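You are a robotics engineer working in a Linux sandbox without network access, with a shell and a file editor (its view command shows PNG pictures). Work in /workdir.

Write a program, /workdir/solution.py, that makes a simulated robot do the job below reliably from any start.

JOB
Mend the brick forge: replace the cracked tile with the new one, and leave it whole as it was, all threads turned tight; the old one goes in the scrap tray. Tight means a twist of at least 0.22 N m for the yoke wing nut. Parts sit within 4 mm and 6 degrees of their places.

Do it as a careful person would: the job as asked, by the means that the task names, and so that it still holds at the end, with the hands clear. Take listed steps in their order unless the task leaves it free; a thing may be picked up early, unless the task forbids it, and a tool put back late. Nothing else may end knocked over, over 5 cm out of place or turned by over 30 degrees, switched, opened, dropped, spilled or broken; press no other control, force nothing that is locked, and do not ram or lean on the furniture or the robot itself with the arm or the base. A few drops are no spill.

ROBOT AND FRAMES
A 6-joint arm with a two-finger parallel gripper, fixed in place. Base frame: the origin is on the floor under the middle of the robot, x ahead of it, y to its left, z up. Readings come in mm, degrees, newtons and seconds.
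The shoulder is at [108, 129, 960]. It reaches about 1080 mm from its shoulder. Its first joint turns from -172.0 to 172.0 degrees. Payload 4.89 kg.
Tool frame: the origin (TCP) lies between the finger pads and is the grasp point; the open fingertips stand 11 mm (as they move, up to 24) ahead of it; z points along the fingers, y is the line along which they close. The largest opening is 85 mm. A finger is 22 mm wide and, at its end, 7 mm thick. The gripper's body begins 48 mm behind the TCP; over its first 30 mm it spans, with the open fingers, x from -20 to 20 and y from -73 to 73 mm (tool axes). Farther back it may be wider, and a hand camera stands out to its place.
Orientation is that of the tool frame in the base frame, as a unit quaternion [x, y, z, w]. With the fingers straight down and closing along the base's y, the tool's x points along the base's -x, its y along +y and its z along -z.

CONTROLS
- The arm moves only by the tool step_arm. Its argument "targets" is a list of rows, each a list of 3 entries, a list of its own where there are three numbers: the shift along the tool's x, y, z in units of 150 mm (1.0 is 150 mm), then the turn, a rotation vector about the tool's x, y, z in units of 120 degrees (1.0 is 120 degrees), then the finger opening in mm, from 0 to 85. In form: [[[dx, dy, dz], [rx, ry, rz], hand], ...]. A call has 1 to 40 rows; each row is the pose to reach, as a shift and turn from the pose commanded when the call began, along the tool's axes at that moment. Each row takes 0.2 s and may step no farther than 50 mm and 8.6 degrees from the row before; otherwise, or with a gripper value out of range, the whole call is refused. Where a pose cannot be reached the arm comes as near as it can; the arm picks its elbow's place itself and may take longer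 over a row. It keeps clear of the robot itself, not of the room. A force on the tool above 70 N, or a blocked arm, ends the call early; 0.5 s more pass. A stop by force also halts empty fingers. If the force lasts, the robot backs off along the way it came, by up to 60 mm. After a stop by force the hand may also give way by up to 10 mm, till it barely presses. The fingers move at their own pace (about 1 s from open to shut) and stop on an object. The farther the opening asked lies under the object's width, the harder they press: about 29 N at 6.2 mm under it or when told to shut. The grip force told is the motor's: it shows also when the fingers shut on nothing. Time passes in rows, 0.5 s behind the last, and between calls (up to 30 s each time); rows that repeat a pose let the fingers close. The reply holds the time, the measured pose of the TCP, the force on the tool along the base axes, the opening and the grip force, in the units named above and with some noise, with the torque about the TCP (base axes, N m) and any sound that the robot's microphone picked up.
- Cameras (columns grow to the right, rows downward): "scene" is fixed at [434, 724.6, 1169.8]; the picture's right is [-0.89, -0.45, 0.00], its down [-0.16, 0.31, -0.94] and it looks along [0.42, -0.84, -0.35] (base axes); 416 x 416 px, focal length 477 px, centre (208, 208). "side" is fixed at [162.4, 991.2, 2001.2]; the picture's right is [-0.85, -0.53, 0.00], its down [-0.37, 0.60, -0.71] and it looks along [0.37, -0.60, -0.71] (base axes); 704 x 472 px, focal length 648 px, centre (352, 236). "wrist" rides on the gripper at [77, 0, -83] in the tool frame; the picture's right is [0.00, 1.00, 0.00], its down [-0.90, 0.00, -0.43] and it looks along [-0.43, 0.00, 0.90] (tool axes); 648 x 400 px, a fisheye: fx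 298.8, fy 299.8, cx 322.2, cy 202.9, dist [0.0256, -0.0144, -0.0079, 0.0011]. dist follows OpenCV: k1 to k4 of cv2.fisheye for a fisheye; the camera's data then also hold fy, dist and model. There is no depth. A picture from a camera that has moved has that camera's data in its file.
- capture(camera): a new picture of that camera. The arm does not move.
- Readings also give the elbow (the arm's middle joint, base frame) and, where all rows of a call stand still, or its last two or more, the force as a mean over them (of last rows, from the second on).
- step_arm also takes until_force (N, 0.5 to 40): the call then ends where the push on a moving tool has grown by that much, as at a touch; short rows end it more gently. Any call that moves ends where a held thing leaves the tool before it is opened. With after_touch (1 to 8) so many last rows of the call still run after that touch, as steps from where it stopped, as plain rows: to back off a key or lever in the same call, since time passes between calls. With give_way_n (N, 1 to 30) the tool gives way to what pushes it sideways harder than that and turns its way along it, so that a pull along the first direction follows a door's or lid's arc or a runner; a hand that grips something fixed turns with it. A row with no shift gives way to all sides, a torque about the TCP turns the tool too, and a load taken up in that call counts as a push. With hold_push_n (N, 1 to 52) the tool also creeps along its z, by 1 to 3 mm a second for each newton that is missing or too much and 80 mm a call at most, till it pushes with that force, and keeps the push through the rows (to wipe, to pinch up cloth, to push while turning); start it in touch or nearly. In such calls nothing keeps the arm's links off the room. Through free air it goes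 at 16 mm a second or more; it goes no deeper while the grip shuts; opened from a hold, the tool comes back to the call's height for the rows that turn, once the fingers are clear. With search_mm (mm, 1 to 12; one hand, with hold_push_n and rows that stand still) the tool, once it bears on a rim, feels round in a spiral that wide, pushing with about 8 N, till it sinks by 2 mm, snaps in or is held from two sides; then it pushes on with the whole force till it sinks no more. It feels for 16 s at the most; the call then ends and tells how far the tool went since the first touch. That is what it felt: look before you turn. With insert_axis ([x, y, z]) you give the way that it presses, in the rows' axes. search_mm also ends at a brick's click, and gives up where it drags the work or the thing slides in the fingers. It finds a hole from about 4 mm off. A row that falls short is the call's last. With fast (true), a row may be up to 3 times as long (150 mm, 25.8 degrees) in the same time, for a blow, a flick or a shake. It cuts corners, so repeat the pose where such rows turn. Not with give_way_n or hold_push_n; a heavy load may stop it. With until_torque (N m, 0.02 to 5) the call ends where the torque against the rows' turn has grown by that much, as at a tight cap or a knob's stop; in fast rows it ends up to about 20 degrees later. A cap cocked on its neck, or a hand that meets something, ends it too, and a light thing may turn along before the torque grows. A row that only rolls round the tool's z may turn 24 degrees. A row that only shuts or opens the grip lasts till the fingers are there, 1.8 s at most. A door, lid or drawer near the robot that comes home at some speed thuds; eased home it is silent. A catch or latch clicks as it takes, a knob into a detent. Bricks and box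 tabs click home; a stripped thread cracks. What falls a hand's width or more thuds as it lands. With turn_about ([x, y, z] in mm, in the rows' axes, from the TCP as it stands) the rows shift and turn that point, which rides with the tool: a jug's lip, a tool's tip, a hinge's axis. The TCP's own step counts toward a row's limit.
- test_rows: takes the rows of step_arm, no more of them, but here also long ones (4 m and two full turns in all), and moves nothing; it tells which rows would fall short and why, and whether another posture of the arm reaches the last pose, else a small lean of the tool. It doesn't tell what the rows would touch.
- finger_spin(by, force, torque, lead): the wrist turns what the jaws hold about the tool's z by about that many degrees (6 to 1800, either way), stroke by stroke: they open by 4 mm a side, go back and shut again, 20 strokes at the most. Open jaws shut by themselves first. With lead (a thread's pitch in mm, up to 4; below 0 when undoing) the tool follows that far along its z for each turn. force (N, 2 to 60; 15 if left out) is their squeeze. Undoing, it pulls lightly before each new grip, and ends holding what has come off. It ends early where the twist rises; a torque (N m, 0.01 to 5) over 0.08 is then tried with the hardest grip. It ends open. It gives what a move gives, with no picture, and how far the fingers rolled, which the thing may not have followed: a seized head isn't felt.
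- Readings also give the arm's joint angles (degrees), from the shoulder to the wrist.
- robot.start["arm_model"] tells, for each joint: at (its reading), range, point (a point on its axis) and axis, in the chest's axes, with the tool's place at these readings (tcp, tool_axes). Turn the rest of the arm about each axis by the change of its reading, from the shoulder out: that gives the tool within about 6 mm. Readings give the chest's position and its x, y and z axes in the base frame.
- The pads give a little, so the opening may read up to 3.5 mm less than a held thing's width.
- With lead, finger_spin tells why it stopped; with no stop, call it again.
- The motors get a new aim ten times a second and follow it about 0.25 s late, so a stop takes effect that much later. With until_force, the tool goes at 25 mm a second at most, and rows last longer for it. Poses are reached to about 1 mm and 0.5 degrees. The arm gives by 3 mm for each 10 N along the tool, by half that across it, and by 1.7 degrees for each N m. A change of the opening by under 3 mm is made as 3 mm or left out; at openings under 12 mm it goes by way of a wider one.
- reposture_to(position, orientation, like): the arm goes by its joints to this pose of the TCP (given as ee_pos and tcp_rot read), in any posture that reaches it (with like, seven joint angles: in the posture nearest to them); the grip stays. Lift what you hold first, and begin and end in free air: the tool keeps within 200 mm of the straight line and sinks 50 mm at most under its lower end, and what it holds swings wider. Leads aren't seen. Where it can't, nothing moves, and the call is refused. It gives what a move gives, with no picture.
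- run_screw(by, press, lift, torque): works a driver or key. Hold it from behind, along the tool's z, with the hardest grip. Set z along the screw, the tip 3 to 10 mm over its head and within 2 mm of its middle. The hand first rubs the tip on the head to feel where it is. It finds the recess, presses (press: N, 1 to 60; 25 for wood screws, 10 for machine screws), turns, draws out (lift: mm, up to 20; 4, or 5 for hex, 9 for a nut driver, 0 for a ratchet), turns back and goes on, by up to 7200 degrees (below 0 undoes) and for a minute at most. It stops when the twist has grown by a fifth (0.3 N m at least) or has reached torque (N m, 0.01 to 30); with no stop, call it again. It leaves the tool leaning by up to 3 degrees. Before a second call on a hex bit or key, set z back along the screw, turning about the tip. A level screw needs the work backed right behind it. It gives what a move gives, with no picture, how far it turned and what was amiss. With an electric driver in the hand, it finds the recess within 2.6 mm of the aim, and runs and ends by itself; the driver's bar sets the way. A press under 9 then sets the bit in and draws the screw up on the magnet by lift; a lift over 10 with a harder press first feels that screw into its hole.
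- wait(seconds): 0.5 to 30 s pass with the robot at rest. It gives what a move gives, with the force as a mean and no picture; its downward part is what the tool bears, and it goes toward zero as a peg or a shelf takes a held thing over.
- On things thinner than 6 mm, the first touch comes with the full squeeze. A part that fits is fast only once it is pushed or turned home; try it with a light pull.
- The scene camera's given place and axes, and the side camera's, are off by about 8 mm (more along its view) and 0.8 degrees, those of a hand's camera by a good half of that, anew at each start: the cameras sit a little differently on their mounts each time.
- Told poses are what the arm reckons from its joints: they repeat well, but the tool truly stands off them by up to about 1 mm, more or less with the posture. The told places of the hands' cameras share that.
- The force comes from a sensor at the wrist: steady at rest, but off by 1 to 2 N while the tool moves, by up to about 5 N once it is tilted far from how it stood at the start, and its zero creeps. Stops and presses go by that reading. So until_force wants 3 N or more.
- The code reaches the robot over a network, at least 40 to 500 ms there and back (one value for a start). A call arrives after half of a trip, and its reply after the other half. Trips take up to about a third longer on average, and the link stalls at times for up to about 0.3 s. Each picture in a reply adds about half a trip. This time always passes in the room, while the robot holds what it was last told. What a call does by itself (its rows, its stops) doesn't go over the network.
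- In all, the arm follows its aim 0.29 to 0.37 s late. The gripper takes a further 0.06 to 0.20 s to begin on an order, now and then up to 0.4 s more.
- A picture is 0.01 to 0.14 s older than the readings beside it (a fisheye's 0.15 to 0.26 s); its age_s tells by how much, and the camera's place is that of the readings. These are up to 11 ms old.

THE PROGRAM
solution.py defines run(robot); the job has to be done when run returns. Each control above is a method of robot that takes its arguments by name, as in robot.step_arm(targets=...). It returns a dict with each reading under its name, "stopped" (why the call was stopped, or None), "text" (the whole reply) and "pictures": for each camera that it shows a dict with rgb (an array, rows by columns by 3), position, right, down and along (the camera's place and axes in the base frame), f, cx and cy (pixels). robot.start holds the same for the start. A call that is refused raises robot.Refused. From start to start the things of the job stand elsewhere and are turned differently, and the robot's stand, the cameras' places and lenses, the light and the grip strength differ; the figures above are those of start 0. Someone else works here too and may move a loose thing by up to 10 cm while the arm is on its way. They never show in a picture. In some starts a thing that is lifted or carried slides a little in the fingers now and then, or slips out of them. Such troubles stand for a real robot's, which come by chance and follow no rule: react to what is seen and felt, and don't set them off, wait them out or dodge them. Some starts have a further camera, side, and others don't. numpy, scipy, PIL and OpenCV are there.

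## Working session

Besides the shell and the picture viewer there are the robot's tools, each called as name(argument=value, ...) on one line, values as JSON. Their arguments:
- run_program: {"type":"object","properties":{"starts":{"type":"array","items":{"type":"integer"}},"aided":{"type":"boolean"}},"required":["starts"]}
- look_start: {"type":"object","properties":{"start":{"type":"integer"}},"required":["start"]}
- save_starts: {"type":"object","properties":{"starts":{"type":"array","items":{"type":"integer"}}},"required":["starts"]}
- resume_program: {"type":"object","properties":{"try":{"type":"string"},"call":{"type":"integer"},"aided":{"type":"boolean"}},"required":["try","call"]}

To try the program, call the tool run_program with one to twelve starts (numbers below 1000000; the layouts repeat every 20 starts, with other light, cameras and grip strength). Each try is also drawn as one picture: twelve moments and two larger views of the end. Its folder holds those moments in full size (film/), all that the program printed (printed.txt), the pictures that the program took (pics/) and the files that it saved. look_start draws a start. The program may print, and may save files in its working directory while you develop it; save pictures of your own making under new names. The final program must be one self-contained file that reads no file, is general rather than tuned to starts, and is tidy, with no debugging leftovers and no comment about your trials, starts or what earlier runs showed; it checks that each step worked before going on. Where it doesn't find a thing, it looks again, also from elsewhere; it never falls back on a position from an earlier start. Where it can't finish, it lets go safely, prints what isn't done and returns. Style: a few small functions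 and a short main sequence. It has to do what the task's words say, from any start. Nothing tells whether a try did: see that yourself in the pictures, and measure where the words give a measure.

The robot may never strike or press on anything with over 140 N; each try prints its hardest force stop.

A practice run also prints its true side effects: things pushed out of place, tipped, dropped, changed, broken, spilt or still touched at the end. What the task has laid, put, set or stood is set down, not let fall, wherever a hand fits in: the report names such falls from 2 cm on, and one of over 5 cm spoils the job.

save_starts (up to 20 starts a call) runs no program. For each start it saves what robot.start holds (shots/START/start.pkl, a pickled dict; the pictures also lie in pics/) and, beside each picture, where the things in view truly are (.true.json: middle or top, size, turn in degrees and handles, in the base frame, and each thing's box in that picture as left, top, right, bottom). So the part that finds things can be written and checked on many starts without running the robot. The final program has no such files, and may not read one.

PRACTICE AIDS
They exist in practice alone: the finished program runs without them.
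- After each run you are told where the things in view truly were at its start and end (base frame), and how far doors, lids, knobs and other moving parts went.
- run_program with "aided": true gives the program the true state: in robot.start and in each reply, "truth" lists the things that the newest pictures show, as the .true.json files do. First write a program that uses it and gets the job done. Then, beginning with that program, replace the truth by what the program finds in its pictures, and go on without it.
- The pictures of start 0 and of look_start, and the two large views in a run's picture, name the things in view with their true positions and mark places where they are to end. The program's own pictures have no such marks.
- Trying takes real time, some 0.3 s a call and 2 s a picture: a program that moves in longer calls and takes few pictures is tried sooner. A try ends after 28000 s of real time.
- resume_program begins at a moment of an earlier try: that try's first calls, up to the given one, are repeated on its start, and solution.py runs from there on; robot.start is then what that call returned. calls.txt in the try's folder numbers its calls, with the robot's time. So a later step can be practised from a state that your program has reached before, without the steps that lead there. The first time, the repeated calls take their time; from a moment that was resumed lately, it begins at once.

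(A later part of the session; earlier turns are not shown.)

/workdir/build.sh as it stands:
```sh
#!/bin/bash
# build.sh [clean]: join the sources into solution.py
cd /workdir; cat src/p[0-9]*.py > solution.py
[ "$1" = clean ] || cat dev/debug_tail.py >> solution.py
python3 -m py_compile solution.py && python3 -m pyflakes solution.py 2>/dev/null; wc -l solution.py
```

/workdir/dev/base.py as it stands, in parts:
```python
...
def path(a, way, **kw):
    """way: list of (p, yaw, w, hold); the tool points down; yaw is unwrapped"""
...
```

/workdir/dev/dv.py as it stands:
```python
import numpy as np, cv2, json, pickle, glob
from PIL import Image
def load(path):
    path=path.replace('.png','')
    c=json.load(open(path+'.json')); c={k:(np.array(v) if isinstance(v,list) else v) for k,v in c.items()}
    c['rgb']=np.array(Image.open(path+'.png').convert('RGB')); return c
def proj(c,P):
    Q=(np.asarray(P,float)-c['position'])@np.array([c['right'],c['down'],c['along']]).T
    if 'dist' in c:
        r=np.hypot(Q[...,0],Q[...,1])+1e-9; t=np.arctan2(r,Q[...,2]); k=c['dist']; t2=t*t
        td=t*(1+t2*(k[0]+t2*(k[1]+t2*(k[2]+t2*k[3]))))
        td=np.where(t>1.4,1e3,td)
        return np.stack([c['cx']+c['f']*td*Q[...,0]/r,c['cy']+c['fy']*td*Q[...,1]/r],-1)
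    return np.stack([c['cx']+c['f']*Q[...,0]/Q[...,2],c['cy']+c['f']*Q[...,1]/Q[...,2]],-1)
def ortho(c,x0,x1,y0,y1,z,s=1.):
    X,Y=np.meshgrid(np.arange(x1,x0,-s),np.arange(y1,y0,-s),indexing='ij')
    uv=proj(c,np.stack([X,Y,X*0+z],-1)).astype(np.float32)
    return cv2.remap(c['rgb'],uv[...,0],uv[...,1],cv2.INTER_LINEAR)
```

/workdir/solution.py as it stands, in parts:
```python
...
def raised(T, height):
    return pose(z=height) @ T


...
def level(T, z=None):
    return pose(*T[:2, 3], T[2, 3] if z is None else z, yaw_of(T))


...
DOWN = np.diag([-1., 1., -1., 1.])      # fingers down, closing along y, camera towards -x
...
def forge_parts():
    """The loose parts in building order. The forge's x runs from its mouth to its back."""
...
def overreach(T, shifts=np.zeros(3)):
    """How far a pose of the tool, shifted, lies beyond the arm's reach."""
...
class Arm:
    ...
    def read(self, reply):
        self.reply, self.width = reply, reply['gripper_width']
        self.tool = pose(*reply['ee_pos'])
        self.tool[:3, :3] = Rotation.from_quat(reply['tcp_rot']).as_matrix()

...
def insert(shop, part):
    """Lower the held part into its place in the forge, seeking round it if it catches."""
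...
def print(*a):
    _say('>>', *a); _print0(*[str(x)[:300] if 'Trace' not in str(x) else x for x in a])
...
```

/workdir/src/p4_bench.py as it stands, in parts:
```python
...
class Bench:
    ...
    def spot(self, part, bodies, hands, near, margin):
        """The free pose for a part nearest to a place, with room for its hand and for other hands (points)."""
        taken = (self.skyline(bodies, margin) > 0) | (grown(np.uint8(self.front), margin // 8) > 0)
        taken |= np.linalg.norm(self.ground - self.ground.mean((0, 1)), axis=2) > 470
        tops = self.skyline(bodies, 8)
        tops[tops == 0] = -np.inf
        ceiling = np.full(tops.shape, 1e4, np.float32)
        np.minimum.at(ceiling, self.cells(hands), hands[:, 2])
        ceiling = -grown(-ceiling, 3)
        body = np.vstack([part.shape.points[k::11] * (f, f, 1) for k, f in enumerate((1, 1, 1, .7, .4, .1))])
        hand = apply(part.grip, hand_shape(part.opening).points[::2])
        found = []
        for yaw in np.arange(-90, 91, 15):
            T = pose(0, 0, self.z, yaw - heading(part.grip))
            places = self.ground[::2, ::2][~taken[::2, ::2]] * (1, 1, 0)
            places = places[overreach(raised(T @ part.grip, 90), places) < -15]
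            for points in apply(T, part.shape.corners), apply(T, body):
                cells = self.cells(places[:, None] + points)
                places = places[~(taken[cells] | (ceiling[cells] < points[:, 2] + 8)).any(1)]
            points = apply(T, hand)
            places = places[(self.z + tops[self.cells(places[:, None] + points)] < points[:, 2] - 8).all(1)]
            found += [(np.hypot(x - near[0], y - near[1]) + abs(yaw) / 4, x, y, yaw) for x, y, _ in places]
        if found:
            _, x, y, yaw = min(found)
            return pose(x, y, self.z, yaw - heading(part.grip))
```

```bash
cd /workdir; echo == 5; awk '/INJECT/{f=1} f' runs/028_start5/trace.txt | cut -c1-200 | head -16;  echo == 9; awk '/INJECT push/{f=1} f' runs/028_start9/trace.txt | cut -c1-200 | head -40
```

```text
== 5
[66s c26 p8] INJECT topple burner 255.00000000000003
[66s c26 p8] >> Trying again: injected.
[71s c30 p9] see burner NO burner:0.02 moved[0. 0. 0. 0.]
[75s c33 p10] see burner NO burner:0.02 moved[0. 0. 0. 0.]
[79s c36 p11] see burner NO burner:0.02 moved[0. 0. 0. 0.]
[83s c39 p12] see burner NO burner:0.02 moved[0. 0. 0. 0.]
[88s c42 p13] see burner NO burner:0.02 moved[0. 0. 0. 0.]
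[104s c54 p17] HUNT [725.8 -29.  889. ] -92 59 0.64 True 162.5
[104s c54 p17] >> Trying again: the burner had fallen or was moved.
[130s c58 p18] see burner NO burner:0.21 moved[ 0. -0.  0. -0.]
[134s c61 p19] see burner NO burner:0.02 moved[ 0. -0.  0. -0.]
[139s c64 p20] see burner NO burner:0.02 moved[ 0. -0.  0. -0.]
[144s c67 p21] see burner NO burner:0.02 moved[ 0. -0.  0. -0.]
[149s c70 p22] see burner NO burner:0.01 moved[ 0. -0.  0. -0.]
[166s c82 p26] HUNT [841.1  59.3 844.6] 31 13 0.51 False 42.0
[166s c82 p26] >> Trying again: the burner was not found.
== 9
[758s c328 p45] INJECT push 1
[758s c328 p45] >> Trying again: injected.
[763s c332 p46] see back brick NO brick:0.07 brick:0.72 brick:0.70 brick:0.41 brick:0.70 brick:0.70 brick:0.40 brick:0.70 moved[-0. -0.  0. -0.]
[769s c335 p47] see back brick NO brick:0.08 brick:0.77 brick:0.77 brick:0.41 brick:0.60 brick:0.42 brick:0.41 brick:0.61 brick:0.43 moved[-0. -0.  0. -0.]
[776s c338 p48] see back brick NO brick:0.31 brick:0.44 brick:0.44 brick:0.63 brick:0.65 brick:0.43 brick:0.63 brick:0.64 brick:0.43 moved[-0. -0.  0. -0.]
[783s c341 p49] see back brick NO brick:0.06 brick:0.41 brick:0.39 brick:0.40 brick:0.36 brick:0.37 brick:0.37 brick:0.36 brick:0.36 brick:0.37 moved[-0. -0.  0. -0.]
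[790s c344 p50] see back brick NO brick:0.07 brick:0.72 brick:0.72 brick:0.72 brick:0.55 brick:0.54 brick:0.72 brick:0.55 brick:0.54 moved[-0. -0.  0. -0.]
[809s c356 p54] HUNT [615.6  30.8 739.4] 90 4 0.98 False 28.0
[844s c359 p55] see back brick brick:0.94 moved[ 0.2  1.   0.  -0.4]
[849s c363 p56] see back brick brick:0.90 moved[-0.4  0.2 -0.1 -0.2]
[864s c369 p57] hover back brick [75. 75. 75. 72. 70. 67. 61. 22. 70. 75. 67. 75. 70. 67. 70. 62. 56.] hold[-0.7 -0.3  0.7 -0.4 -0.5  0.3]
[876s c374 p57]   lower 11.8 off[-15.   -6.   15.9  -0.3] F[-0.5  0.   0.9]
[880s c378 p58] hover back brick [82. 80. 83. 83. 86. 82. 29. 30. 77. 83. 74. 73. 86. 80. 73. 79. 71.] hold[-0.7 -0.5  0.9 -0.9 -0.6  0.5]
[892s c383 p58]   lower 11.3 off[-14.9  -6.   15.4   0.3] F[0.  0.9 0.6]
[898s c387 p59] hover back brick [91. 92. 92. 92. 88. 88. 31. 26. 79. 91. 86. 77. 91. 89. 76. 91. 92.] hold[-1.  -0.5  1.  -1.3 -0.   0.3]
[910s c392 p59]   lower 10.8 off[-14.5  -6.6  15.   -0.3] F[0.  0.5 0.4]
[914s c396 p60] hover back brick [97.] hold[-1.3 -0.5  1.1 -1.6  0.6  0.3]
[927s c401 p60]   lower 10.5 off[-14.4  -5.8  14.6   0. ] F[0.  1.  0.9]
[934s c405 p61] hover back brick [95.] hold[-1.3 -0.5  1.1 -1.7  0.8  0.2]
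[946s c410 p61]   lower 10.0 off[-14.4  -6.6  14.2   0.2] F[-0.3  0.2 -0.5]
[951s c414 p62] hover back brick [98.] hold[-1.5 -0.5  1.  -1.7  1.4  0.2]
[962s c419 p62]   lower 9.8 off[-13.5  -5.4  13.8  -0.3] F[-0.5  0.2  0.6]
[964s c420 p62] >> Stopped: the back brick could not be set down. Not done: remove the back brick, remove the right wall, remove the left wall, remove the cracked tile, install the new tile, install t
[968s c423 p63] hover back brick [95.] hold[-1.7 -0.5  1.  -1.7  1.7  0.1]
[980s c428 p63]   lower 10.0 off[-13.4  -5.8  13.9   0.3] F[0.7 0.5 0.5]
[984s c432 p64] hover back brick [95.] hold[-1.7 -0.5  1.  -1.6  1.8  0.1]
[996s c437 p64]   lower 10.0 off[-13.6  -5.6  14.   -0.1] F[-0.2  0.7  0.3]
[1003s c441 p65] hover back brick [97.] hold[-1.7 -0.4  1.  -1.5  1.9  0.1]
[1014s c446 p65]   lower 9.9 off[-12.9  -5.5  13.8  -0.1] F[-0.3  0.4  1.2]
[1019s c450 p66] hover back brick [97.] hold[-1.8 -0.4  1.  -1.4  2.   0.1]
[1030s c455 p66]   lower 9.6 off[-13.3  -5.6  13.5   0.1] F[ 0.9  0.8 -0.1]
[1037s c459 p67] hover back brick [98.] hold[-1.9 -0.4  1.1 -1.3  2.2  0.1]
[1049s c464 p67]   lower 9.4 off[-12.7  -5.7  13.2   0.2] F[0.1 0.2 0.5]
[1053s c468 p68] hover back brick [98.] hold[-1.9 -0.3  1.1 -1.1  2.3  0.1]
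[1065s c473 p68]   lower 9.5 off[-12.7  -5.7  13.3   0.2] F[-0.3  0.4  0.4]
[1081s c480 p68]   lower 9.3 off[-11.8  -4.9  13.1  -0.2] F[0.3 0.7 0.6]
```

```bash
cd /workdir; python3 - <<'E'
p='src/p4_bench.py'; s=open(p).read()
s=s.replace("""            places = places[overreach(raised(T @ part.grip, 90), places) < -15]
""","""            for grip in part.grip, level(part.grip @ DOWN) @ DOWN:
                places = places[overreach(raised(T @ grip, 90), places) < -15]
""")
open(p,'w').write(s)
E
./build.sh clean; awk 'length>120' src/*; python3 - <<'E'
import sys; sys.path.insert(0,'/workdir')
import solution as S, numpy as np
for p in S.forge_parts(): print(p.name, np.abs(S.level(p.grip@S.DOWN)@S.DOWN-p.grip).max().round(9), end='; ')
E
cp -r src dev/old/src_029
```

```text
1237 solution.py
cracked tile 0.0; left wall 0.0; right wall 0.0; back brick 0.0; roof 0.0; yoke 0.0; left wing nut 0.0; right wing nut 0.0; burner 0.0; 
```

run_program(starts=[124,125,126,127,128,129,130,131,132,133,134,135])

```text
start 124: the program ran to its end; ended at 1422 s after 740 calls; force stops 0; side effects: none; picture: runs/029_start124/film.png
truly, at the start (base frame, mm): brick forge frame middle [798.0, 31.0, 818.0], turned -90.0 degrees; new tile middle [876.0, 285.0, 750.0], turned -22.0 degrees; stepped wall brick middle [815.0, -8.0, 806.0], turned -90.0 degrees; stepped wall brick middle [815.0, 70.0, 806.0], turned 90.0 degrees; roof brick middle [815.0, 31.0, 876.0], turned -90.0 degrees; clamp yoke middle [815.0, 31.0, 879.0], turned -90.0 degrees; gas burner tube middle [815.0, 31.0, 935.0], turned -90.0 degrees; yoke wing nut middle [816.0, 111.0, 886.0], turned -90.0 degrees; yoke wing nut middle [815.0, -49.0, 886.0], turned -90.0 degrees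; cracked tile middle [815.0, 31.0, 776.0], turned -90.0 degrees; scrap tray top [760.0, -185.0, 744.0], turned -90.0 degrees
truly, at the end (base frame, mm): brick forge frame middle [798.0, 31.0, 818.0], turned -90.0 degrees; new tile middle [816.0, 31.0, 776.0], turned -90.0 degrees; stepped wall brick middle [814.0, -8.0, 806.0], turned -90.0 degrees; stepped wall brick middle [815.0, 70.0, 806.0], turned 90.0 degrees; roof brick middle [816.0, 31.0, 876.0], turned -90.0 degrees; clamp yoke middle [816.0, 31.0, 879.0], turned -90.0 degrees; gas burner tube middle [815.0, 31.0, 935.0], turned -89.0 degrees; yoke wing nut middle [815.0, 111.0, 886.0], turned -164.0 degrees; yoke wing nut middle [815.0, -49.0, 886.0], turned -118.0 degrees; cracked tile middle [760.0, -185.0, 754.0], turned -90.0 degrees; scrap tray top [760.0, -185.0, 744.0], turned -90.0 degrees; scrap tray middle [760.0, -185.0, 755.0], turned -90.0 degrees
Trying again: the left wall is not in the fingers.
The wing nuts hold 0.39 and 0.46 N m.
The forge is mended.

start 125: the program ran to its end; ended at 1526 s after 687 calls; force stops 0; side effects: none; picture: runs/029_start125/film.png
truly, at the start (base frame, mm): brick forge frame middle [770.0, 145.0, 818.0], turned -69.0 degrees; new tile middle [767.0, 402.0, 750.0], turned 135.0 degrees; stepped wall brick middle [800.0, 115.0, 806.0], turned -69.0 degrees; stepped wall brick middle [772.0, 188.0, 806.0], turned 111.0 degrees; roof brick middle [786.0, 151.0, 876.0], turned -69.0 degrees; clamp yoke middle [786.0, 151.0, 879.0], turned -69.0 degrees; gas burner tube middle [786.0, 151.0, 935.0], turned -69.0 degrees; yoke wing nut middle [758.0, 226.0, 886.0], turned -69.0 degrees; yoke wing nut middle [815.0, 77.0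, 886.0], turned -69.0 degrees; cracked tile middle [786.0, 151.0, 776.0], turned -69.0 degrees; scrap tray top [710.0, -85.0, 744.0], turned -90.0 degrees
truly, at the end (base frame, mm): brick forge frame middle [770.0, 145.0, 818.0], turned -69.0 degrees; new tile middle [786.0, 151.0, 776.0], turned 111.0 degrees; stepped wall brick middle [799.0, 115.0, 806.0], turned -69.0 degrees; stepped wall brick middle [772.0, 188.0, 806.0], turned 111.0 degrees; roof brick middle [786.0, 151.0, 876.0], turned -69.0 degrees; clamp yoke middle [787.0, 151.0, 879.0], turned -69.0 degrees; gas burner tube middle [785.0, 150.0, 935.0], turned -69.0 degrees; yoke wing nut middle [758.0, 226.0, 886.0], turned -123.0 degrees; yoke wing nut middle [815.0, 77.0, 886.0], turned -103.0 degrees; cracked tile middle [712.0, -86.0, 754.0], turned -90.0 degrees; scrap tray top [710.0, -85.0, 744.0], turned -90.0 degrees; scrap tray middle [710.0, -85.0, 755.0], turned -90.0 degrees
The wing nuts hold 0.39 and 0.37 N m.
The forge is mended.

start 126: the program ran to its end; ended at 1436 s after 720 calls; force stops 0; side effects: none; picture: runs/029_start126/film.png
truly, at the start (base frame, mm): brick forge frame middle [775.0, 109.0, 818.0], turned -87.0 degrees; new tile middle [884.0, 330.0, 750.0], turned 74.0 degrees; stepped wall brick middle [794.0, 70.0, 806.0], turned -87.0 degrees; stepped wall brick middle [791.0, 148.0, 806.0], turned 93.0 degrees; roof brick middle [793.0, 109.0, 876.0], turned -87.0 degrees; clamp yoke middle [793.0, 109.0, 879.0], turned -87.0 degrees; gas burner tube middle [793.0, 109.0, 935.0], turned -87.0 degrees; yoke wing nut middle [789.0, 189.0, 886.0], turned -87.0 degrees; yoke wing nut middle [796.0, 29.0, 886.0], turned -87.0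 degrees; cracked tile middle [793.0, 109.0, 776.0], turned -87.0 degrees; scrap tray top [810.0, -135.0, 744.0], turned -90.0 degrees
truly, at the end (base frame, mm): brick forge frame middle [775.0, 109.0, 818.0], turned -87.0 degrees; new tile middle [792.0, 110.0, 776.0], turned 93.0 degrees; stepped wall brick middle [794.0, 71.0, 806.0], turned -87.0 degrees; stepped wall brick middle [790.0, 149.0, 806.0], turned 93.0 degrees; roof brick middle [793.0, 110.0, 876.0], turned -87.0 degrees; clamp yoke middle [792.0, 110.0, 879.0], turned -87.0 degrees; gas burner tube middle [793.0, 109.0, 935.0], turned -88.0 degrees; yoke wing nut middle [789.0, 189.0, 886.0], turned -152.0 degrees; yoke wing nut middle [796.0, 30.0, 886.0], turned -98.0 degrees; cracked tile middle [811.0, -136.0, 754.0], turned -90.0 degrees; scrap tray top [810.0, -135.0, 744.0], turned -90.0 degrees; scrap tray middle [810.0, -135.0, 755.0], turned -90.0 degrees
Trying again: the yoke is not in the fingers.
Trying again: the roof has moved.
The wing nuts hold 0.40 and 0.36 N m.
The forge is mended.

start 127: the program ran to its end; ended at 498 s after 212 calls; force stops 0; side effects: none; picture: runs/029_start127/film.png
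truly, at the start (base frame, mm): brick forge frame middle [720.0, 1.0, 818.0], turned -101.0 degrees; new tile middle [697.0, 280.0, 750.0], turned -56.0 degrees; stepped wall brick middle [730.0, -41.0, 806.0], turned -101.0 degrees; stepped wall brick middle [745.0, 36.0, 806.0], turned 79.0 degrees; roof brick middle [738.0, -2.0, 876.0], turned -101.0 degrees; clamp yoke middle [738.0, -2.0, 879.0], turned -101.0 degrees; gas burner tube middle [737.0, -2.0, 935.0], turned -101.0 degrees; yoke wing nut middle [753.0, 76.0, 886.0], turned -101.0 degrees; yoke wing nut middle [723.0, -81.0, 886.0], turned -101.0 degrees; cracked tile middle [738.0, -2.0, 776.0], turned -101.0 degrees; scrap tray top [660.0, -185.0, 744.0], turned -90.0 degrees; scrap tray middle [660.0, -185.0, 755.0], turned -90.0 degrees; fire extinguisher middle [749.0, -475.0, 859.0], turned 180.0 degrees
truly, at the end (base frame, mm): brick forge frame middle [720.0, 1.0, 818.0], turned -101.0 degrees; new tile middle [697.0, 280.0, 750.0], turned -56.0 degrees; stepped wall brick middle [730.0, -41.0, 806.0], turned -101.0 degrees; stepped wall brick middle [745.0, 36.0, 806.0], turned 79.0 degrees; roof brick middle [738.0, -2.0, 876.0], turned -101.0 degrees; clamp yoke middle [738.0, -2.0, 879.0], turned -101.0 degrees; gas burner tube middle [742.0, -119.0, 759.0], turned -96.0 degrees; yoke wing nut middle [753.0, 76.0, 886.0], turned -101.0 degrees; yoke wing nut middle [723.0, -81.0, 886.0], turned -101.0 degrees; cracked tile middle [738.0, -2.0, 776.0], turned -101.0 degrees; scrap tray top [657.0, -191.0, 744.0], turned -91.0 degrees; scrap tray middle [657.0, -191.0, 755.0], turned -91.0 degrees
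Trying again: the burner is not in the fingers.
Trying again: the fingers met something on their way to the burner.
Trying again: the fingers met something on their way to the burner.
Trying again: the fingers met something on their way to the burner.
Trying again: the fingers met something on their way to the burner.
Trying again: the fingers met something on their way to the burner.
Stopped: could not remove the burner. Not done: remove the burner, remove the right wing nut, remove the left wing nut, remove the yoke, remove the roof, remove the back brick, remove the right wall, remove the left wall, remove the cracked tile, install the new tile, install the left wall, install the right wall, install the back brick, install the roof, install the yoke, install the left wing nut, install the right wing nut, clamp the yoke, install the burner

start 128: the program ran to its end; ended at 1635 s after 695 calls; force stops 0; side effects: none; picture: runs/029_start128/film.png
truly, at the start (base frame, mm): brick forge frame middle [773.0, -40.0, 818.0], turned -96.0 degrees; new tile middle [772.0, 208.0, 750.0], turned -25.0 degrees; stepped wall brick middle [786.0, -81.0, 806.0], turned -96.0 degrees; stepped wall brick middle [794.0, -3.0, 806.0], turned 84.0 degrees; roof brick middle [790.0, -42.0, 876.0], turned -96.0 degrees; clamp yoke middle [790.0, -42.0, 879.0], turned -96.0 degrees; gas burner tube middle [790.0, -42.0, 935.0], turned -96.0 degrees; yoke wing nut middle [799.0, 37.0, 886.0], turned -96.0 degrees; yoke wing nut middle [781.0, -122.0, 886.0], turned -96.0 degrees; cracked tile middle [790.0, -42.0, 776.0], turned -96.0 degrees; scrap tray top [760.0, -235.0, 744.0], turned -90.0 degrees
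truly, at the end (base frame, mm): brick forge frame middle [771.0, -40.0, 818.0], turned -96.0 degrees; new tile middle [789.0, -42.0, 776.0], turned -96.0 degrees; stepped wall brick middle [784.0, -82.0, 806.0], turned -96.0 degrees; stepped wall brick middle [793.0, -3.0, 806.0], turned 84.0 degrees; roof brick middle [789.0, -42.0, 876.0], turned -96.0 degrees; clamp yoke middle [789.0, -42.0, 879.0], turned -96.0 degrees; gas burner tube middle [789.0, -43.0, 935.0], turned -97.0 degrees; yoke wing nut middle [797.0, 37.0, 886.0], turned -166.0 degrees; yoke wing nut middle [781.0, -122.0, 886.0], turned -125.0 degrees; cracked tile middle [760.0, -236.0, 754.0], turned -90.0 degrees; scrap tray top [760.0, -235.0, 744.0], turned -90.0 degrees
The wing nuts hold 0.43 and 0.44 N m.
The forge is mended.

start 129: the program ran to its end; ended at 1381 s after 702 calls; force stops 0; side effects: none; picture: runs/029_start129/film.png
truly, at the start (base frame, mm): brick forge frame middle [799.0, 133.0, 818.0], turned -90.0 degrees; new tile middle [820.0, 392.0, 750.0], turned -173.0 degrees; stepped wall brick middle [817.0, 94.0, 806.0], turned -90.0 degrees; stepped wall brick middle [817.0, 172.0, 806.0], turned 90.0 degrees; roof brick middle [817.0, 133.0, 876.0], turned -90.0 degrees; clamp yoke middle [817.0, 133.0, 879.0], turned -90.0 degrees; gas burner tube middle [817.0, 133.0, 935.0], turned -90.0 degrees; yoke wing nut middle [817.0, 213.0, 886.0], turned -90.0 degrees; yoke wing nut middle [817.0, 53.0, 886.0], turned -90.0 degrees; cracked tile middle [817.0, 133.0, 776.0], turned -90.0 degrees; scrap tray top [760.0, -85.0, 744.0], turned -90.0 degrees
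truly, at the end (base frame, mm): brick forge frame middle [799.0, 133.0, 818.0], turned -90.0 degrees; new tile middle [816.0, 133.0, 776.0], turned -90.0 degrees; stepped wall brick middle [817.0, 93.0, 806.0], turned -90.0 degrees; stepped wall brick middle [816.0, 172.0, 806.0], turned 90.0 degrees; roof brick middle [817.0, 133.0, 876.0], turned -90.0 degrees; clamp yoke middle [818.0, 131.0, 879.0], turned -90.0 degrees; gas burner tube middle [817.0, 133.0, 935.0], turned -89.0 degrees; yoke wing nut middle [816.0, 213.0, 886.0], turned -1.0 degrees; yoke wing nut middle [817.0, 53.0, 886.0], turned -25.0 degrees; cracked tile middle [761.0, -84.0, 754.0], turned -89.0 degrees; scrap tray top [760.0, -85.0, 744.0], turned -90.0 degrees; scrap tray middle [760.0, -85.0, 755.0], turned -90.0 degrees
The wing nuts hold 0.45 and 0.32 N m.
The forge is mended.

start 130: the program ran to its end; ended at 1385 s after 718 calls; force stops 0; side effects: none; picture: runs/029_start130/film.png
truly, at the start (base frame, mm): brick forge frame middle [851.0, -65.0, 818.0], turned -95.0 degrees; new tile middle [761.0, 141.0, 750.0], turned -99.0 degrees; stepped wall brick middle [866.0, -105.0, 806.0], turned -95.0 degrees; stepped wall brick middle [872.0, -27.0, 806.0], turned 85.0 degrees; roof brick middle [869.0, -66.0, 876.0], turned -95.0 degrees; clamp yoke middle [869.0, -66.0, 879.0], turned -95.0 degrees; gas burner tube middle [869.0, -66.0, 935.0], turned -95.0 degrees; yoke wing nut middle [875.0, 14.0, 886.0], turned -95.0 degrees; yoke wing nut middle [862.0, -146.0, 886.0], turned -95.0 degrees; cracked tile middle [869.0, -66.0, 776.0], turned -95.0 degrees; scrap tray top [810.0, -285.0, 744.0], turned -90.0 degrees; door middle [49.0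, -646.0, 999.0], turned to 0.0 degrees (shut 0.0, open 100.0)
truly, at the end (base frame, mm): brick forge frame middle [851.0, -65.0, 818.0], turned -95.0 degrees; new tile middle [869.0, -66.0, 776.0], turned -95.0 degrees; stepped wall brick middle [865.0, -105.0, 806.0], turned -94.0 degrees; stepped wall brick middle [871.0, -27.0, 806.0], turned 86.0 degrees; roof brick middle [869.0, -66.0, 876.0], turned -94.0 degrees; clamp yoke middle [870.0, -66.0, 879.0], turned -94.0 degrees; gas burner tube middle [869.0, -66.0, 935.0], turned -94.0 degrees; yoke wing nut middle [875.0, 14.0, 886.0], turned -170.0 degrees; yoke wing nut middle [862.0, -146.0, 886.0], turned -127.0 degrees; cracked tile middle [811.0, -286.0, 754.0], turned -90.0 degrees; scrap tray top [810.0, -285.0, 744.0], turned -90.0 degrees
truly, parts that move: door turns from 0 (shut) to 100 (open) degrees: 0 at the start, 0 to 0 on the way, 0 at the end
The wing nuts hold 0.41 and 0.32 N m.
Trying again: the burner does not sit in its place.
The forge is mended.

start 131: the program ran to its end; ended at 877 s after 459 calls; force stops 0; side effects: none; picture: runs/029_start131/film.png
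truly, at the start (base frame, mm): brick forge frame middle [837.0, -17.0, 818.0], turned -106.0 degrees; new tile middle [823.0, 228.0, 750.0], turned 90.0 degrees; stepped wall brick middle [843.0, -60.0, 806.0], turned -106.0 degrees; stepped wall brick middle [865.0, 15.0, 806.0], turned 74.0 degrees; roof brick middle [854.0, -22.0, 876.0], turned -106.0 degrees; clamp yoke middle [854.0, -22.0, 879.0], turned -106.0 degrees; gas burner tube middle [854.0, -22.0, 935.0], turned -106.0 degrees; yoke wing nut middle [876.0, 55.0, 886.0], turned -106.0 degrees; yoke wing nut middle [832.0, -99.0, 886.0], turned -106.0 degrees; cracked tile middle [854.0, -22.0, 776.0], turned -106.0 degrees; scrap tray top [810.0, -235.0, 744.0], turned -90.0 degrees
truly, at the end (base frame, mm): brick forge frame middle [837.0, -17.0, 818.0], turned -106.0 degrees; new tile middle [854.0, -22.0, 776.0], turned 74.0 degrees; stepped wall brick middle [844.0, -60.0, 806.0], turned -106.0 degrees; stepped wall brick middle [865.0, 16.0, 806.0], turned 74.0 degrees; roof brick middle [855.0, -23.0, 876.0], turned -106.0 degrees; clamp yoke middle [702.0, -4.0, 749.0], turned -104.0 degrees; gas burner tube middle [757.0, -133.0, 821.0], turned -90.0 degrees; yoke wing nut middle [942.0, -159.0, 751.0], turned 0.0 degrees; yoke wing nut middle [637.0, 17.0, 751.0], turned 0.0 degrees; cracked tile middle [811.0, -235.0, 754.0], turned -90.0 degrees; scrap tray top [810.0, -235.0, 744.0], turned -90.0 degrees
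Trying again: the yoke has moved.
Trying again: the fingers met something on their way to the yoke.
Trying again: the fingers met something on their way to the yoke.
Trying again: the fingers met something on their way to the yoke.
Trying again: the fingers met something on their way to the yoke.
Trying again: the fingers met something on their way to the yoke.
Stopped: could not install the yoke. Not done: install the yoke, install the left wing nut, install the right wing nut, clamp the yoke, install the burner

start 132: the program ran to its end; ended at 1330 s after 689 calls; force stops 0; side effects: none; picture: runs/029_start132/film.png
truly, at the start (base frame, mm): brick forge frame middle [783.0, 142.0, 818.0], turned -70.0 degrees; new tile middle [844.0, 351.0, 750.0], turned 66.0 degrees; stepped wall brick middle [813.0, 112.0, 806.0], turned -70.0 degrees; stepped wall brick middle [785.0, 185.0, 806.0], turned 110.0 degrees; roof brick middle [799.0, 148.0, 876.0], turned -70.0 degrees; clamp yoke middle [799.0, 148.0, 879.0], turned -70.0 degrees; gas burner tube middle [799.0, 148.0, 935.0], turned -70.0 degrees; yoke wing nut middle [771.0, 223.0, 886.0], turned -70.0 degrees; yoke wing nut middle [827.0, 73.0, 886.0], turned -70.0 degrees; cracked tile middle [799.0, 148.0, 776.0], turned -70.0 degrees; scrap tray top [810.0, -135.0, 744.0], turned -90.0 degrees
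truly, at the end (base frame, mm): brick forge frame middle [783.0, 142.0, 818.0], turned -70.0 degrees; new tile middle [800.0, 148.0, 776.0], turned 110.0 degrees; stepped wall brick middle [812.0, 111.0, 806.0], turned -70.0 degrees; stepped wall brick middle [785.0, 185.0, 806.0], turned 110.0 degrees; roof brick middle [800.0, 148.0, 876.0], turned -70.0 degrees; clamp yoke middle [799.0, 148.0, 879.0], turned -70.0 degrees; gas burner tube middle [801.0, 148.0, 935.0], turned -70.0 degrees; yoke wing nut middle [771.0, 223.0, 886.0], turned -143.0 degrees; yoke wing nut middle [827.0, 73.0, 886.0], turned -101.0 degrees; cracked tile middle [810.0, -136.0, 754.0], turned -90.0 degrees; scrap tray top [810.0, -135.0, 744.0], turned -90.0 degrees; scrap tray middle [810.0, -135.0, 755.0], turned -90.0 degrees
The wing nuts hold 0.43 and 0.42 N m.
The forge is mended.

start 133: the program ran to its end; ended at 1431 s after 694 calls; force stops 0; side effects: none; picture: runs/029_start133/film.png
truly, at the start (base frame, mm): brick forge frame middle [827.0, 37.0, 818.0], turned -86.0 degrees; new tile middle [934.0, 261.0, 750.0], turned 116.0 degrees; stepped wall brick middle [847.0, -1.0, 806.0], turned -86.0 degrees; stepped wall brick middle [842.0, 77.0, 806.0], turned 94.0 degrees; roof brick middle [844.0, 38.0, 876.0], turned -86.0 degrees; clamp yoke middle [844.0, 38.0, 879.0], turned -86.0 degrees; gas burner tube middle [844.0, 38.0, 935.0], turned -86.0 degrees; yoke wing nut middle [839.0, 118.0, 886.0], turned -86.0 degrees; yoke wing nut middle [850.0, -42.0, 886.0], turned -86.0 degrees; cracked tile middle [844.0, 38.0, 776.0], turned -86.0 degrees; scrap tray top [860.0, -185.0, 744.0], turned -90.0 degrees
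truly, at the end (base frame, mm): brick forge frame middle [827.0, 37.0, 818.0], turned -86.0 degrees; new tile middle [844.0, 38.0, 776.0], turned 94.0 degrees; stepped wall brick middle [846.0, -1.0, 806.0], turned -86.0 degrees; stepped wall brick middle [841.0, 77.0, 806.0], turned 94.0 degrees; roof brick middle [845.0, 38.0, 876.0], turned -86.0 degrees; clamp yoke middle [844.0, 38.0, 879.0], turned -86.0 degrees; gas burner tube middle [845.0, 37.0, 935.0], turned -86.0 degrees; yoke wing nut middle [839.0, 118.0, 886.0], turned -145.0 degrees; yoke wing nut middle [849.0, -42.0, 886.0], turned -121.0 degrees; cracked tile middle [863.0, -185.0, 754.0], turned -90.0 degrees; scrap tray top [860.0, -185.0, 744.0], turned -90.0 degrees
The wing nuts hold 0.39 and 0.47 N m.
The forge is mended.

start 134: the program ran to its end; ended at 1494 s after 688 calls; force stops 0; side effects: none; picture: runs/029_start134/film.png
truly, at the start (base frame, mm): brick forge frame middle [743.0, 75.0, 818.0], turned -77.0 degrees; new tile middle [654.0, 354.0, 750.0], turned 73.0 degrees; stepped wall brick middle [768.0, 41.0, 806.0], turned -77.0 degrees; stepped wall brick middle [751.0, 117.0, 806.0], turned 103.0 degrees; back brick middle [818.0, 93.0, 815.0], turned -77.0 degrees; roof brick middle [759.0, 79.0, 876.0], turned -77.0 degrees; clamp yoke middle [759.0, 79.0, 879.0], turned -77.0 degrees; gas burner tube middle [759.0, 79.0, 935.0], turned -77.0 degrees; yoke wing nut middle [741.0, 157.0, 886.0], turned -77.0 degrees; yoke wing nut middle [778.0, 1.0, 886.0], turned -77.0 degrees; cracked tile middle [760.0, 79.0, 776.0], turned -77.0 degrees; scrap tray top [710.0, -135.0, 744.0], turned -90.0 degrees; brass wire brush middle [624.0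, 465.0, 746.0], turned -180.0 degrees; polishing paste pot middle [755.0, 465.0, 764.0], turned -90.0 degrees
truly, at the end (base frame, mm): brick forge frame middle [742.0, 75.0, 818.0], turned -77.0 degrees; new tile middle [760.0, 79.0, 776.0], turned 103.0 degrees; stepped wall brick middle [767.0, 41.0, 806.0], turned -77.0 degrees; stepped wall brick middle [749.0, 117.0, 806.0], turned 103.0 degrees; back brick middle [817.0, 93.0, 815.0], turned -77.0 degrees; roof brick middle [760.0, 79.0, 876.0], turned -77.0 degrees; clamp yoke middle [759.0, 79.0, 879.0], turned -77.0 degrees; gas burner tube middle [760.0, 79.0, 935.0], turned -76.0 degrees; yoke wing nut middle [741.0, 157.0, 886.0], turned -154.0 degrees; yoke wing nut middle [777.0, 1.0, 886.0], turned -103.0 degrees; cracked tile middle [711.0, -137.0, 754.0], turned -90.0 degrees; scrap tray top [710.0, -135.0, 744.0], turned -90.0 degrees; scrap tray middle [710.0, -135.0, 755.0], turned -90.0 degrees
The wing nuts hold 0.42 and 0.31 N m.
The forge is mended.

start 135: the program ran to its end; ended at 1312 s after 698 calls; force stops 0; side effects: none; picture: runs/029_start135/film.png
truly, at the start (base frame, mm): brick forge frame middle [743.0, 86.0, 818.0], turned -90.0 degrees; new tile middle [671.0, 290.0, 750.0], turned 74.0 degrees; stepped wall brick middle [760.0, 47.0, 806.0], turned -90.0 degrees; stepped wall brick middle [760.0, 125.0, 806.0], turned 90.0 degrees; back brick middle [820.0, 86.0, 815.0], turned -90.0 degrees; roof brick middle [760.0, 86.0, 876.0], turned -90.0 degrees; clamp yoke middle [760.0, 86.0, 879.0], turned -90.0 degrees; gas burner tube middle [760.0, 86.0, 935.0], turned -90.0 degrees; yoke wing nut middle [761.0, 166.0, 886.0], turned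 -90.0 degrees; yoke wing nut middle [760.0, 6.0, 886.0], turned -90.0 degrees; cracked tile middle [760.0, 86.0, 776.0], turned -90.0 degrees; scrap tray top [760.0, -135.0, 744.0], turned -90.0 degrees; coarse slip stone middle [615.0, 555.0, 746.0], turned 0.0 degrees; brass wire brush middle [674.0, 465.0, 746.0], turned -180.0 degrees; fine bench stone middle [660.0, 555.0, 761.0], turned -90.0 degrees
truly, at the end (base frame, mm): brick forge frame middle [743.0, 86.0, 818.0], turned -90.0 degrees; new tile middle [760.0, 87.0, 776.0], turned 90.0 degrees; stepped wall brick middle [759.0, 47.0, 806.0], turned -90.0 degrees; stepped wall brick middle [759.0, 126.0, 806.0], turned 90.0 degrees; back brick middle [820.0, 86.0, 815.0], turned -90.0 degrees; roof brick middle [761.0, 87.0, 876.0], turned -90.0 degrees; clamp yoke middle [760.0, 87.0, 879.0], turned -90.0 degrees; gas burner tube middle [761.0, 86.0, 935.0], turned -90.0 degrees; yoke wing nut middle [760.0, 166.0, 886.0], turned -162.0 degrees; yoke wing nut middle [760.0, 6.0, 886.0], turned -118.0 degrees; cracked tile middle [760.0, -134.0, 754.0], turned -90.0 degrees; scrap tray top [760.0, -135.0, 744.0], turned -90.0 degrees; scrap tray middle [760.0, -135.0, 755.0], turned -90.0 degrees
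The wing nuts hold 0.42 and 0.34 N m.
The forge is mended.
```

```bash
cd /workdir; ls runs/029_start131/pics | tail -4; ls runs/029_start127/pics | tail -30 | tr '\n' ' '; python3 - <<'E'
import glob,cv2,numpy as np
from PIL import Image
def last(r,ks):
    fs=sorted(glob.glob(f'runs/{r}/pics/*wrist*.png'))
    return [np.array(Image.open(fs[k]).convert('RGB')) for k in ks]
a=last('029_start131',[-2,-1]); b=last('029_start127',[-2,-1])
Image.fromarray(np.vstack([np.hstack(a),np.hstack(b)])).save('/tmp/a.png')
E
```

```text
502_wrist.json
502_wrist.png
506_wrist.json
506_wrist.png
191_wrist.json 191_wrist.png 195_wrist.json 195_wrist.png 199_wrist.json 199_wrist.png 203_wrist.json 203_wrist.png 209_wrist.json 209_wrist.png 213_wrist.json 213_wrist.png 216_wrist.json 216_wrist.png 219_wrist.json 219_wrist.png 222_wrist.json 222_wrist.png 226_wrist.json 226_wrist.png 229_wrist.json 229_wrist.png 232_wrist.json 232_wrist.png 235_wrist.json 235_wrist.png 239_wrist.json 239_wrist.png 243_wrist.json 243_wrist.png 
```

View /tmp/a.png

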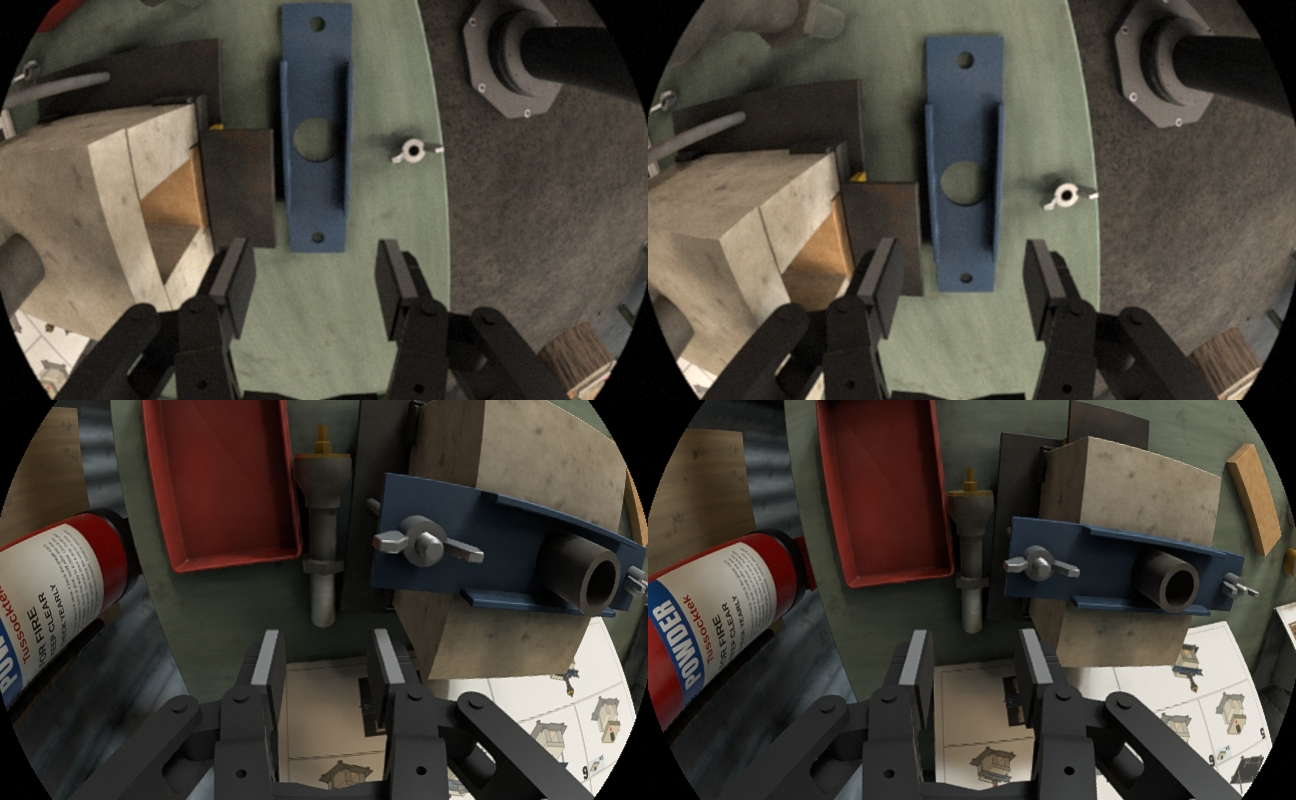

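```bash
cd /workdir; cat dev/resume.py; sed -n 1,60p dev/lab.py; cat dev/t34.py; python3 - <<'E'
import pickle,numpy as np,collections
L=pickle.load(open('/workdir/runs/028_start14/log.pkl','rb'))
for k in L['looks']:
    c=L['calls'][k['call']-2]
    if k['held']: print(k['held'],c[6],c[7])
print([L['calls'][k['call']-2][6][2] for k in L['looks'] if not k['held']][:20])
E
```

```text
"""resume.py RUN STEP [STOP]: build a solution.py that goes on from the start of a step of an earlier run"""
import sys, pickle, base64, zlib, subprocess, numpy as np
run, k = sys.argv[1], int(sys.argv[2]); stop = int(sys.argv[3]) if len(sys.argv) > 3 else -1
L = pickle.load(open(f'/workdir/runs/{run}/log.pkl', 'rb'))
if k < 0:
    for i, s in enumerate(L['steps']): print(i, s and s[:3])
    sys.exit()
call, name, step, st = L['steps'][k]
back = 0
while L['calls'][call - 1 - back][0] == 'look': back += 1
def plain(o):
    if isinstance(o, np.ndarray): return ('A', o.dtype.str, o.shape, o.tobytes())
    if isinstance(o, np.generic): return o.item()
    if isinstance(o, dict): return {a: plain(b) for a, b in o.items()}
    if isinstance(o, (list, tuple)): return [plain(x) for x in o]
    return o
blob = base64.b64encode(zlib.compress(pickle.dumps(plain((st, L['bench'])), 2))).decode()
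subprocess.run('/workdir/build.sh')
open('/workdir/solution.py', 'a').write(f'''
import base64 as _b, zlib as _z
def _un(o):
    if isinstance(o, tuple): return np.frombuffer(o[3], o[1]).reshape(o[2]).copy()
    if isinstance(o, dict): return {{a: _un(b) for a, b in o.items()}}
    if isinstance(o, list): return [_un(x) for x in o]
    return o
_st, _bench = _un(_pk.loads(_z.decompress(_b.b64decode("{blob}"))))
def _cam(self, *a): self.mount, self.tint = _st['mount'], _st['tint']
Camera.__init__ = _cam
def _arm(self, robot):
    self.robot, self.opening = robot, _st['opening']; self.read(robot.start); self.aim = _st['aim']; self.camera = Camera()
Arm.__init__ = _arm
def survey(shop):
    for p in shop.parts: p.pose, p.seated, p.spot, p.seat = _st['poses'][p.name]
    shop.bench = Bench.__new__(Bench); shop.bench.__dict__.update(_bench)
_plan0 = plan_spots
def plan_spots(shop):
    if _S.get('planned'): _plan0(shop)
    _S['planned'] = True
_S['skip'], _S['stop'] = {k}, {stop}
_L['calls'] += [('old',)] * {call - back}
''')
print('resume', run, 'call', call - back + L.get('offset', 0), name, step)
import sys, json, glob, pickle, os, time
import numpy as np, cv2
from PIL import Image
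for f in sorted(glob.glob('/workdir/src/p[0-9]*.py')): exec(compile(open(f).read(), f, 'exec'))
from dv import load
np.set_printoptions(precision=2,suppress=True,linewidth=220)
def toT(p,q):
    T=np.eye(4); T[:3,:3]=Rotation.from_quat(q).as_matrix(); T[:3,3]=p; return T
def survey_views(s):
    d=pickle.load(open(f'/workdir/shots/{s}/start.pkl','rb'))
    cam=Camera(d['pictures']['wrist'],toT(d['ee_pos'],d['tcp_rot']))
    log=pickle.load(open(f'/workdir/runs/011_start{s}/log.pkl','rb'))
    fs=sorted(glob.glob(f'/workdir/runs/011_start{s}/pics/*wrist.png'))[1:]
    views=[View(cam,load(f),toT(l[0],l[1]),l[2]) for l,f in zip(log,fs)]
    cam.balance(views[0])
    return cam,views,{t['name']:t for t in log[0][3]}
def draw(v,items,scale=3,crop=None,gain=1.,hand=False):
    im=np.clip(np.asarray(v.shot['rgb'],float)*gain,0,255).astype(np.uint8)
    im=cv2.resize(im,None,fx=scale,fy=scale,interpolation=cv2.INTER_CUBIC); allp=[]
    for i,(s,T) in enumerate(items):
        p,t,sil=v.outline(s,T,[o for j,o in enumerate(items) if j!=i])
        if not len(p): continue
        px=v.project(apply(T,p)); allp.append(px)
        for q,b in zip(px,sil):
            cv2.circle(im,tuple(np.round((q+.5)*scale-.5).astype(int)),1 if scale>1.6 else 0,(255,0,255) if b else (0,255,255),-1)
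    if hand:
        for s in v.hand.solids:
            h=Shape([s],spacing=2); px=v.project(apply(v.tool,h.points))
            for q in px: cv2.circle(im,tuple(np.round((q+.5)*scale-.5).astype(int)),0,(255,255,0),-1)
    if crop is True and allp:
        a=np.vstack(allp); crop=(*(a.min(0)-15).clip(0),*(a.max(0)+15))
    if crop is not None and crop is not True:
        x0,y0,x1,y1=[int(c*scale) for c in crop]; im=im[y0:y1,x0:x1]
    return im
def tile(ims,nc,path='/tmp/a.png'):
    h=max(i.shape[0] for i in ims); w=max(i.shape[1] for i in ims); W=np.zeros((h*((len(ims)+nc-1)//nc),w*nc,3),np.uint8)
    for k,i in enumerate(ims): W[h*(k//nc):h*(k//nc)+i.shape[0],w*(k%nc):w*(k%nc)+i.shape[1]]=i
    Image.fromarray(W).save(path)
STARTS=[0,1,2,3,4,5,7,10,12,13,14,19]
class Run:
    def __init__(self,name):
        self.dir=glob.glob(f'/workdir/runs/{name}')[0]; self.L=pickle.load(open(self.dir+'/log.pkl','rb'))
        self.s=int(self.dir.split('start')[-1]); self.fs=sorted(glob.glob(self.dir+'/pics/*wrist.png'))
        self.fs=self.fs[len(self.fs)-len(self.L['looks']):]
    def at(self,p,after=False):
        """shop and view at picture p (1-based); after: state at the next look"""
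        l=self.L['looks'][p-1]; st=self.L['looks'][min(p,len(self.fs)-1)] if after else l
        class R: pass
        r=R(); shot=load(self.fs[p-1]); r.start=dict(pictures={'wrist':shot},ee_pos=l['tool'][:3,3],tcp_rot=Rotation.from_matrix(l['tool'][:3,:3]).as_quat(),gripper_width=l['width'])
        shop=Shop(r); last=self.L['looks'][-1]; shop.arm.camera.mount=last['mount']; shop.arm.camera.tint=last['tint']
        for q in shop.parts:
            q.pose,q.seated,q.spot,q.seat=st['poses'][q.name]
            if q.name==l['held']: shop.held=q
        shop.hold=st['hold']
        if self.L['bench']: shop.bench=Bench.__new__(Bench); shop.bench.__dict__.update(self.L['bench'])
        shop.P={q.name:q for q in shop.parts}
        return shop,View(shop.arm.camera,shot,l['tool'],l['width'])
from lab import *
def camT(s):
    T=np.eye(4); T[:3,:3]=Rotation.from_matrix(np.c_[s['right'],s['down'],s['along']]).as_matrix(); T[:3,3]=s['position']; return T
def replay(run):
    """survey of a clean run, from its pictures"""
    s=int(run.split('start')[-1])
    fs=sorted(glob.glob(f'/workdir/runs/{run}/pics/*wrist.png'))
    first=load(fs[0]); mount=camT(first); mount=DOWN@pose(*-mount[:3,3])@mount; mount[:3,3]=(77,0,-83)
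    p=f'/workdir/shots/{s}/start.pkl'
    if os.path.exists(p):
        d=pickle.load(open(p,'rb')); mount=inv(toT(d['ee_pos'],d['tcp_rot']))@camT(d['pictures']['wrist'])
    class R: pass
    r=R(); T=camT(first)@inv(mount); r.start=dict(pictures={'wrist':first},ee_pos=T[:3,3],tcp_rot=Rotation.from_matrix(T[:3,:3]).as_quat(),gripper_width=85.)
    shop=Shop(r); it=iter(fs[1:]); shop.views=[]
    shop.arm.move=lambda *a,**k: True
    def look():
        shot=load(next(it)); v=View(shop.arm.camera,shot,camT(shot)@inv(mount),85.); shop.views.append(v); return v
    shop.arm.look=look
    survey(shop)
    return shop
def mapim(shop):
    b=shop.bench; ims=[]
    im=np.zeros((*b.clear.shape,3),np.uint8); im[b.clear]=(0,160,0); im[b.unknown>0]=(120,0,0); im[shop.bench.skyline(shop.bodies(),0)*(b.unknown==0)>0]=(200,200,200)
    for p in shop.parts:
        if p.spot is not None:
            for s in p.shape.solids:
                cv2.fillConvexPoly(im,cv2.convexHull(np.int32(np.c_[b.cells(apply(p.spot,s))[::-1]])),(255,255,0))
    return im
if __name__=='__main__':
    shop=replay(sys.argv[1]); print(shop.frame.pose[:3,3],yaw_of(shop.frame.pose),shop.tray.pose[:3,3],shop.new_tile.pose[:3,3],shop.arm.camera.tint)
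    t=time.time()
    try: plan_spots(shop)
    except Trouble as e: print(e)
    print(time.time()-t)
    b=shop.bench
    ims=[mapim(shop)]+[np.uint8(sample(v.rgb,v.project(b.ground))*np.where(sample(v.likeness(GREEN),v.project(b.ground))>.3,1.5,.8)[...,None].clip(0,255)).clip(0,255) for v in shop.views]
    tile([cv2.resize(i[::-1,::-1],None,fx=1.6,fy=1.6,interpolation=0) for i in ims],3)
burner [-0.2, -0.2, -2.2] [0.04, -0.03, 0.02]
burner [-0.4, -0.5, -3.3] [0.11, -0.07, 0.01]
burner [-0.6, -1.9, -2.1] [0.15, -0.25, -0.23]
burner [-0.7, -0.5, -2.8] [0.08, -0.12, 0.02]
right wing nut [-0.9, 0.5, 0.0] [-0.06, -0.13, 0.02]
left wing nut [-1.2, 0.3, -0.2] [-0.04, -0.17, 0.02]
yoke [-1.6, 0.2, -3.4] [-0.02, -0.25, 0.04]
roof [-1.5, 0.5, -3.5] [-0.06, -0.22, 0.03]
back brick [-1.7, 0.4, -0.3] [-0.05, -0.26, 0.01]
back brick [-1.6, 0.8, -0.4] [-0.1, -0.22, 0.02]
back brick [-2.0, 0.4, -1.2] [-0.06, -0.3, 0.0]
back brick [-4.0, -0.4, -1.2] [0.14, -0.46, -0.42]
back brick [-2.3, 0.6, -0.6] [-0.1, -0.33, 0.02]
right wall [-2.3, 0.5, -2.7] [-0.01, -0.31, 0.02]
[-0.1, -0.2, -0.5, 0.1, 0.0, 0.0, -0.1, -0.6, -0.9, 0.1, 0.0, 0.1, 0.0, 0.0, 0.1, -0.5, 0.0, 0.6, -0.8, -0.5]
```

```bash
cd /workdir; python3 - <<'E'
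import glob,re,collections,numpy as np
n=0
for f in sorted(glob.glob('runs/01[3-9]_*/trace.txt')+glob.glob('runs/02*/trace.txt')):
    prev='';n+=1; out=[]
    for l in open(f):
        if 'INJECT' in l: break
        if 'not in the fingers' in l: out.append('SLIP '+l.split('the ')[1][:-12]+l[:6]); prev='slip'; continue
        m=re.match(r'\[(\d+)s.*?\] see ([a-z ]+?) (NO )?((?:\w+:[\d.]+ ?)+) moved\[(.*?)\]( seat)?',l)
        if not m: continue
        v=np.array(m.group(5).split(),float)
        if np.hypot(*v[:2])>12 and prev!='slip': out.append(f'{m.group(2)} {m.group(1)}s d{np.hypot(*v[:2]):.0f} t{v[3]:.0f}')
        if not m.group(3): prev=''
    if out: print(f.split('/')[1],out[:4])
print(n)
E
grep -h "Trying" runs/021_*/printed.txt | sort | uniq -c
```

```text
014_start3 ['right wall 800s d16 t-3']
014_start4 ['right wall 756s d17 t-2']
014_start7 ['SLIP right wing nu[235s ', 'back brick 637s d15 t10', 'back brick 642s d63 t83', 'back brick 669s d21 t-0']
016_start11 ['SLIP new til[707s ']
016_start19 ['right wing nut 571s d111 t-58', 'new tile 642s d14 t11', 'right wing nut 698s d113 t59', 'right wing nut 844s d116 t66']
017_start15 ['SLIP roo[455s ', 'yoke 788s d65 t0']
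017_start19 ['SLIP burne[76s c', 'SLIP new til[723s ']
017_start30 ['new tile 702s d31 t2']
017_start34 ['SLIP yok[787s ']
017_start36 ['new tile 646s d31 t-0']
018_start43 ['SLIP yok[824s ']
018_start45 ['SLIP yok[434s ']
018_start48 ['SLIP new til[609s ', 'SLIP yok[777s ']
018_start49 ['right wing nut 993s d64 t2']
018_start59 ['new tile 594s d30 t1']
019_start66 ['SLIP yok[484s ']
020_start108 ['SLIP left wing nu[366s ', 'SLIP yok[425s ']
020_start110 ['SLIP left wal[662s ', 'SLIP right wal[715s ', 'left wing nut 864s d98 t-8']
025_start3 ['SLIP burne[60s c']
92
      1 Trying again: the back brick is not in the fingers.
      1 Trying again: the new tile has moved.
      1 Trying again: the right wall is not in the fingers.
      2 Trying again: the yoke has moved.
      2 Trying again: the yoke is not in the fingers.
```

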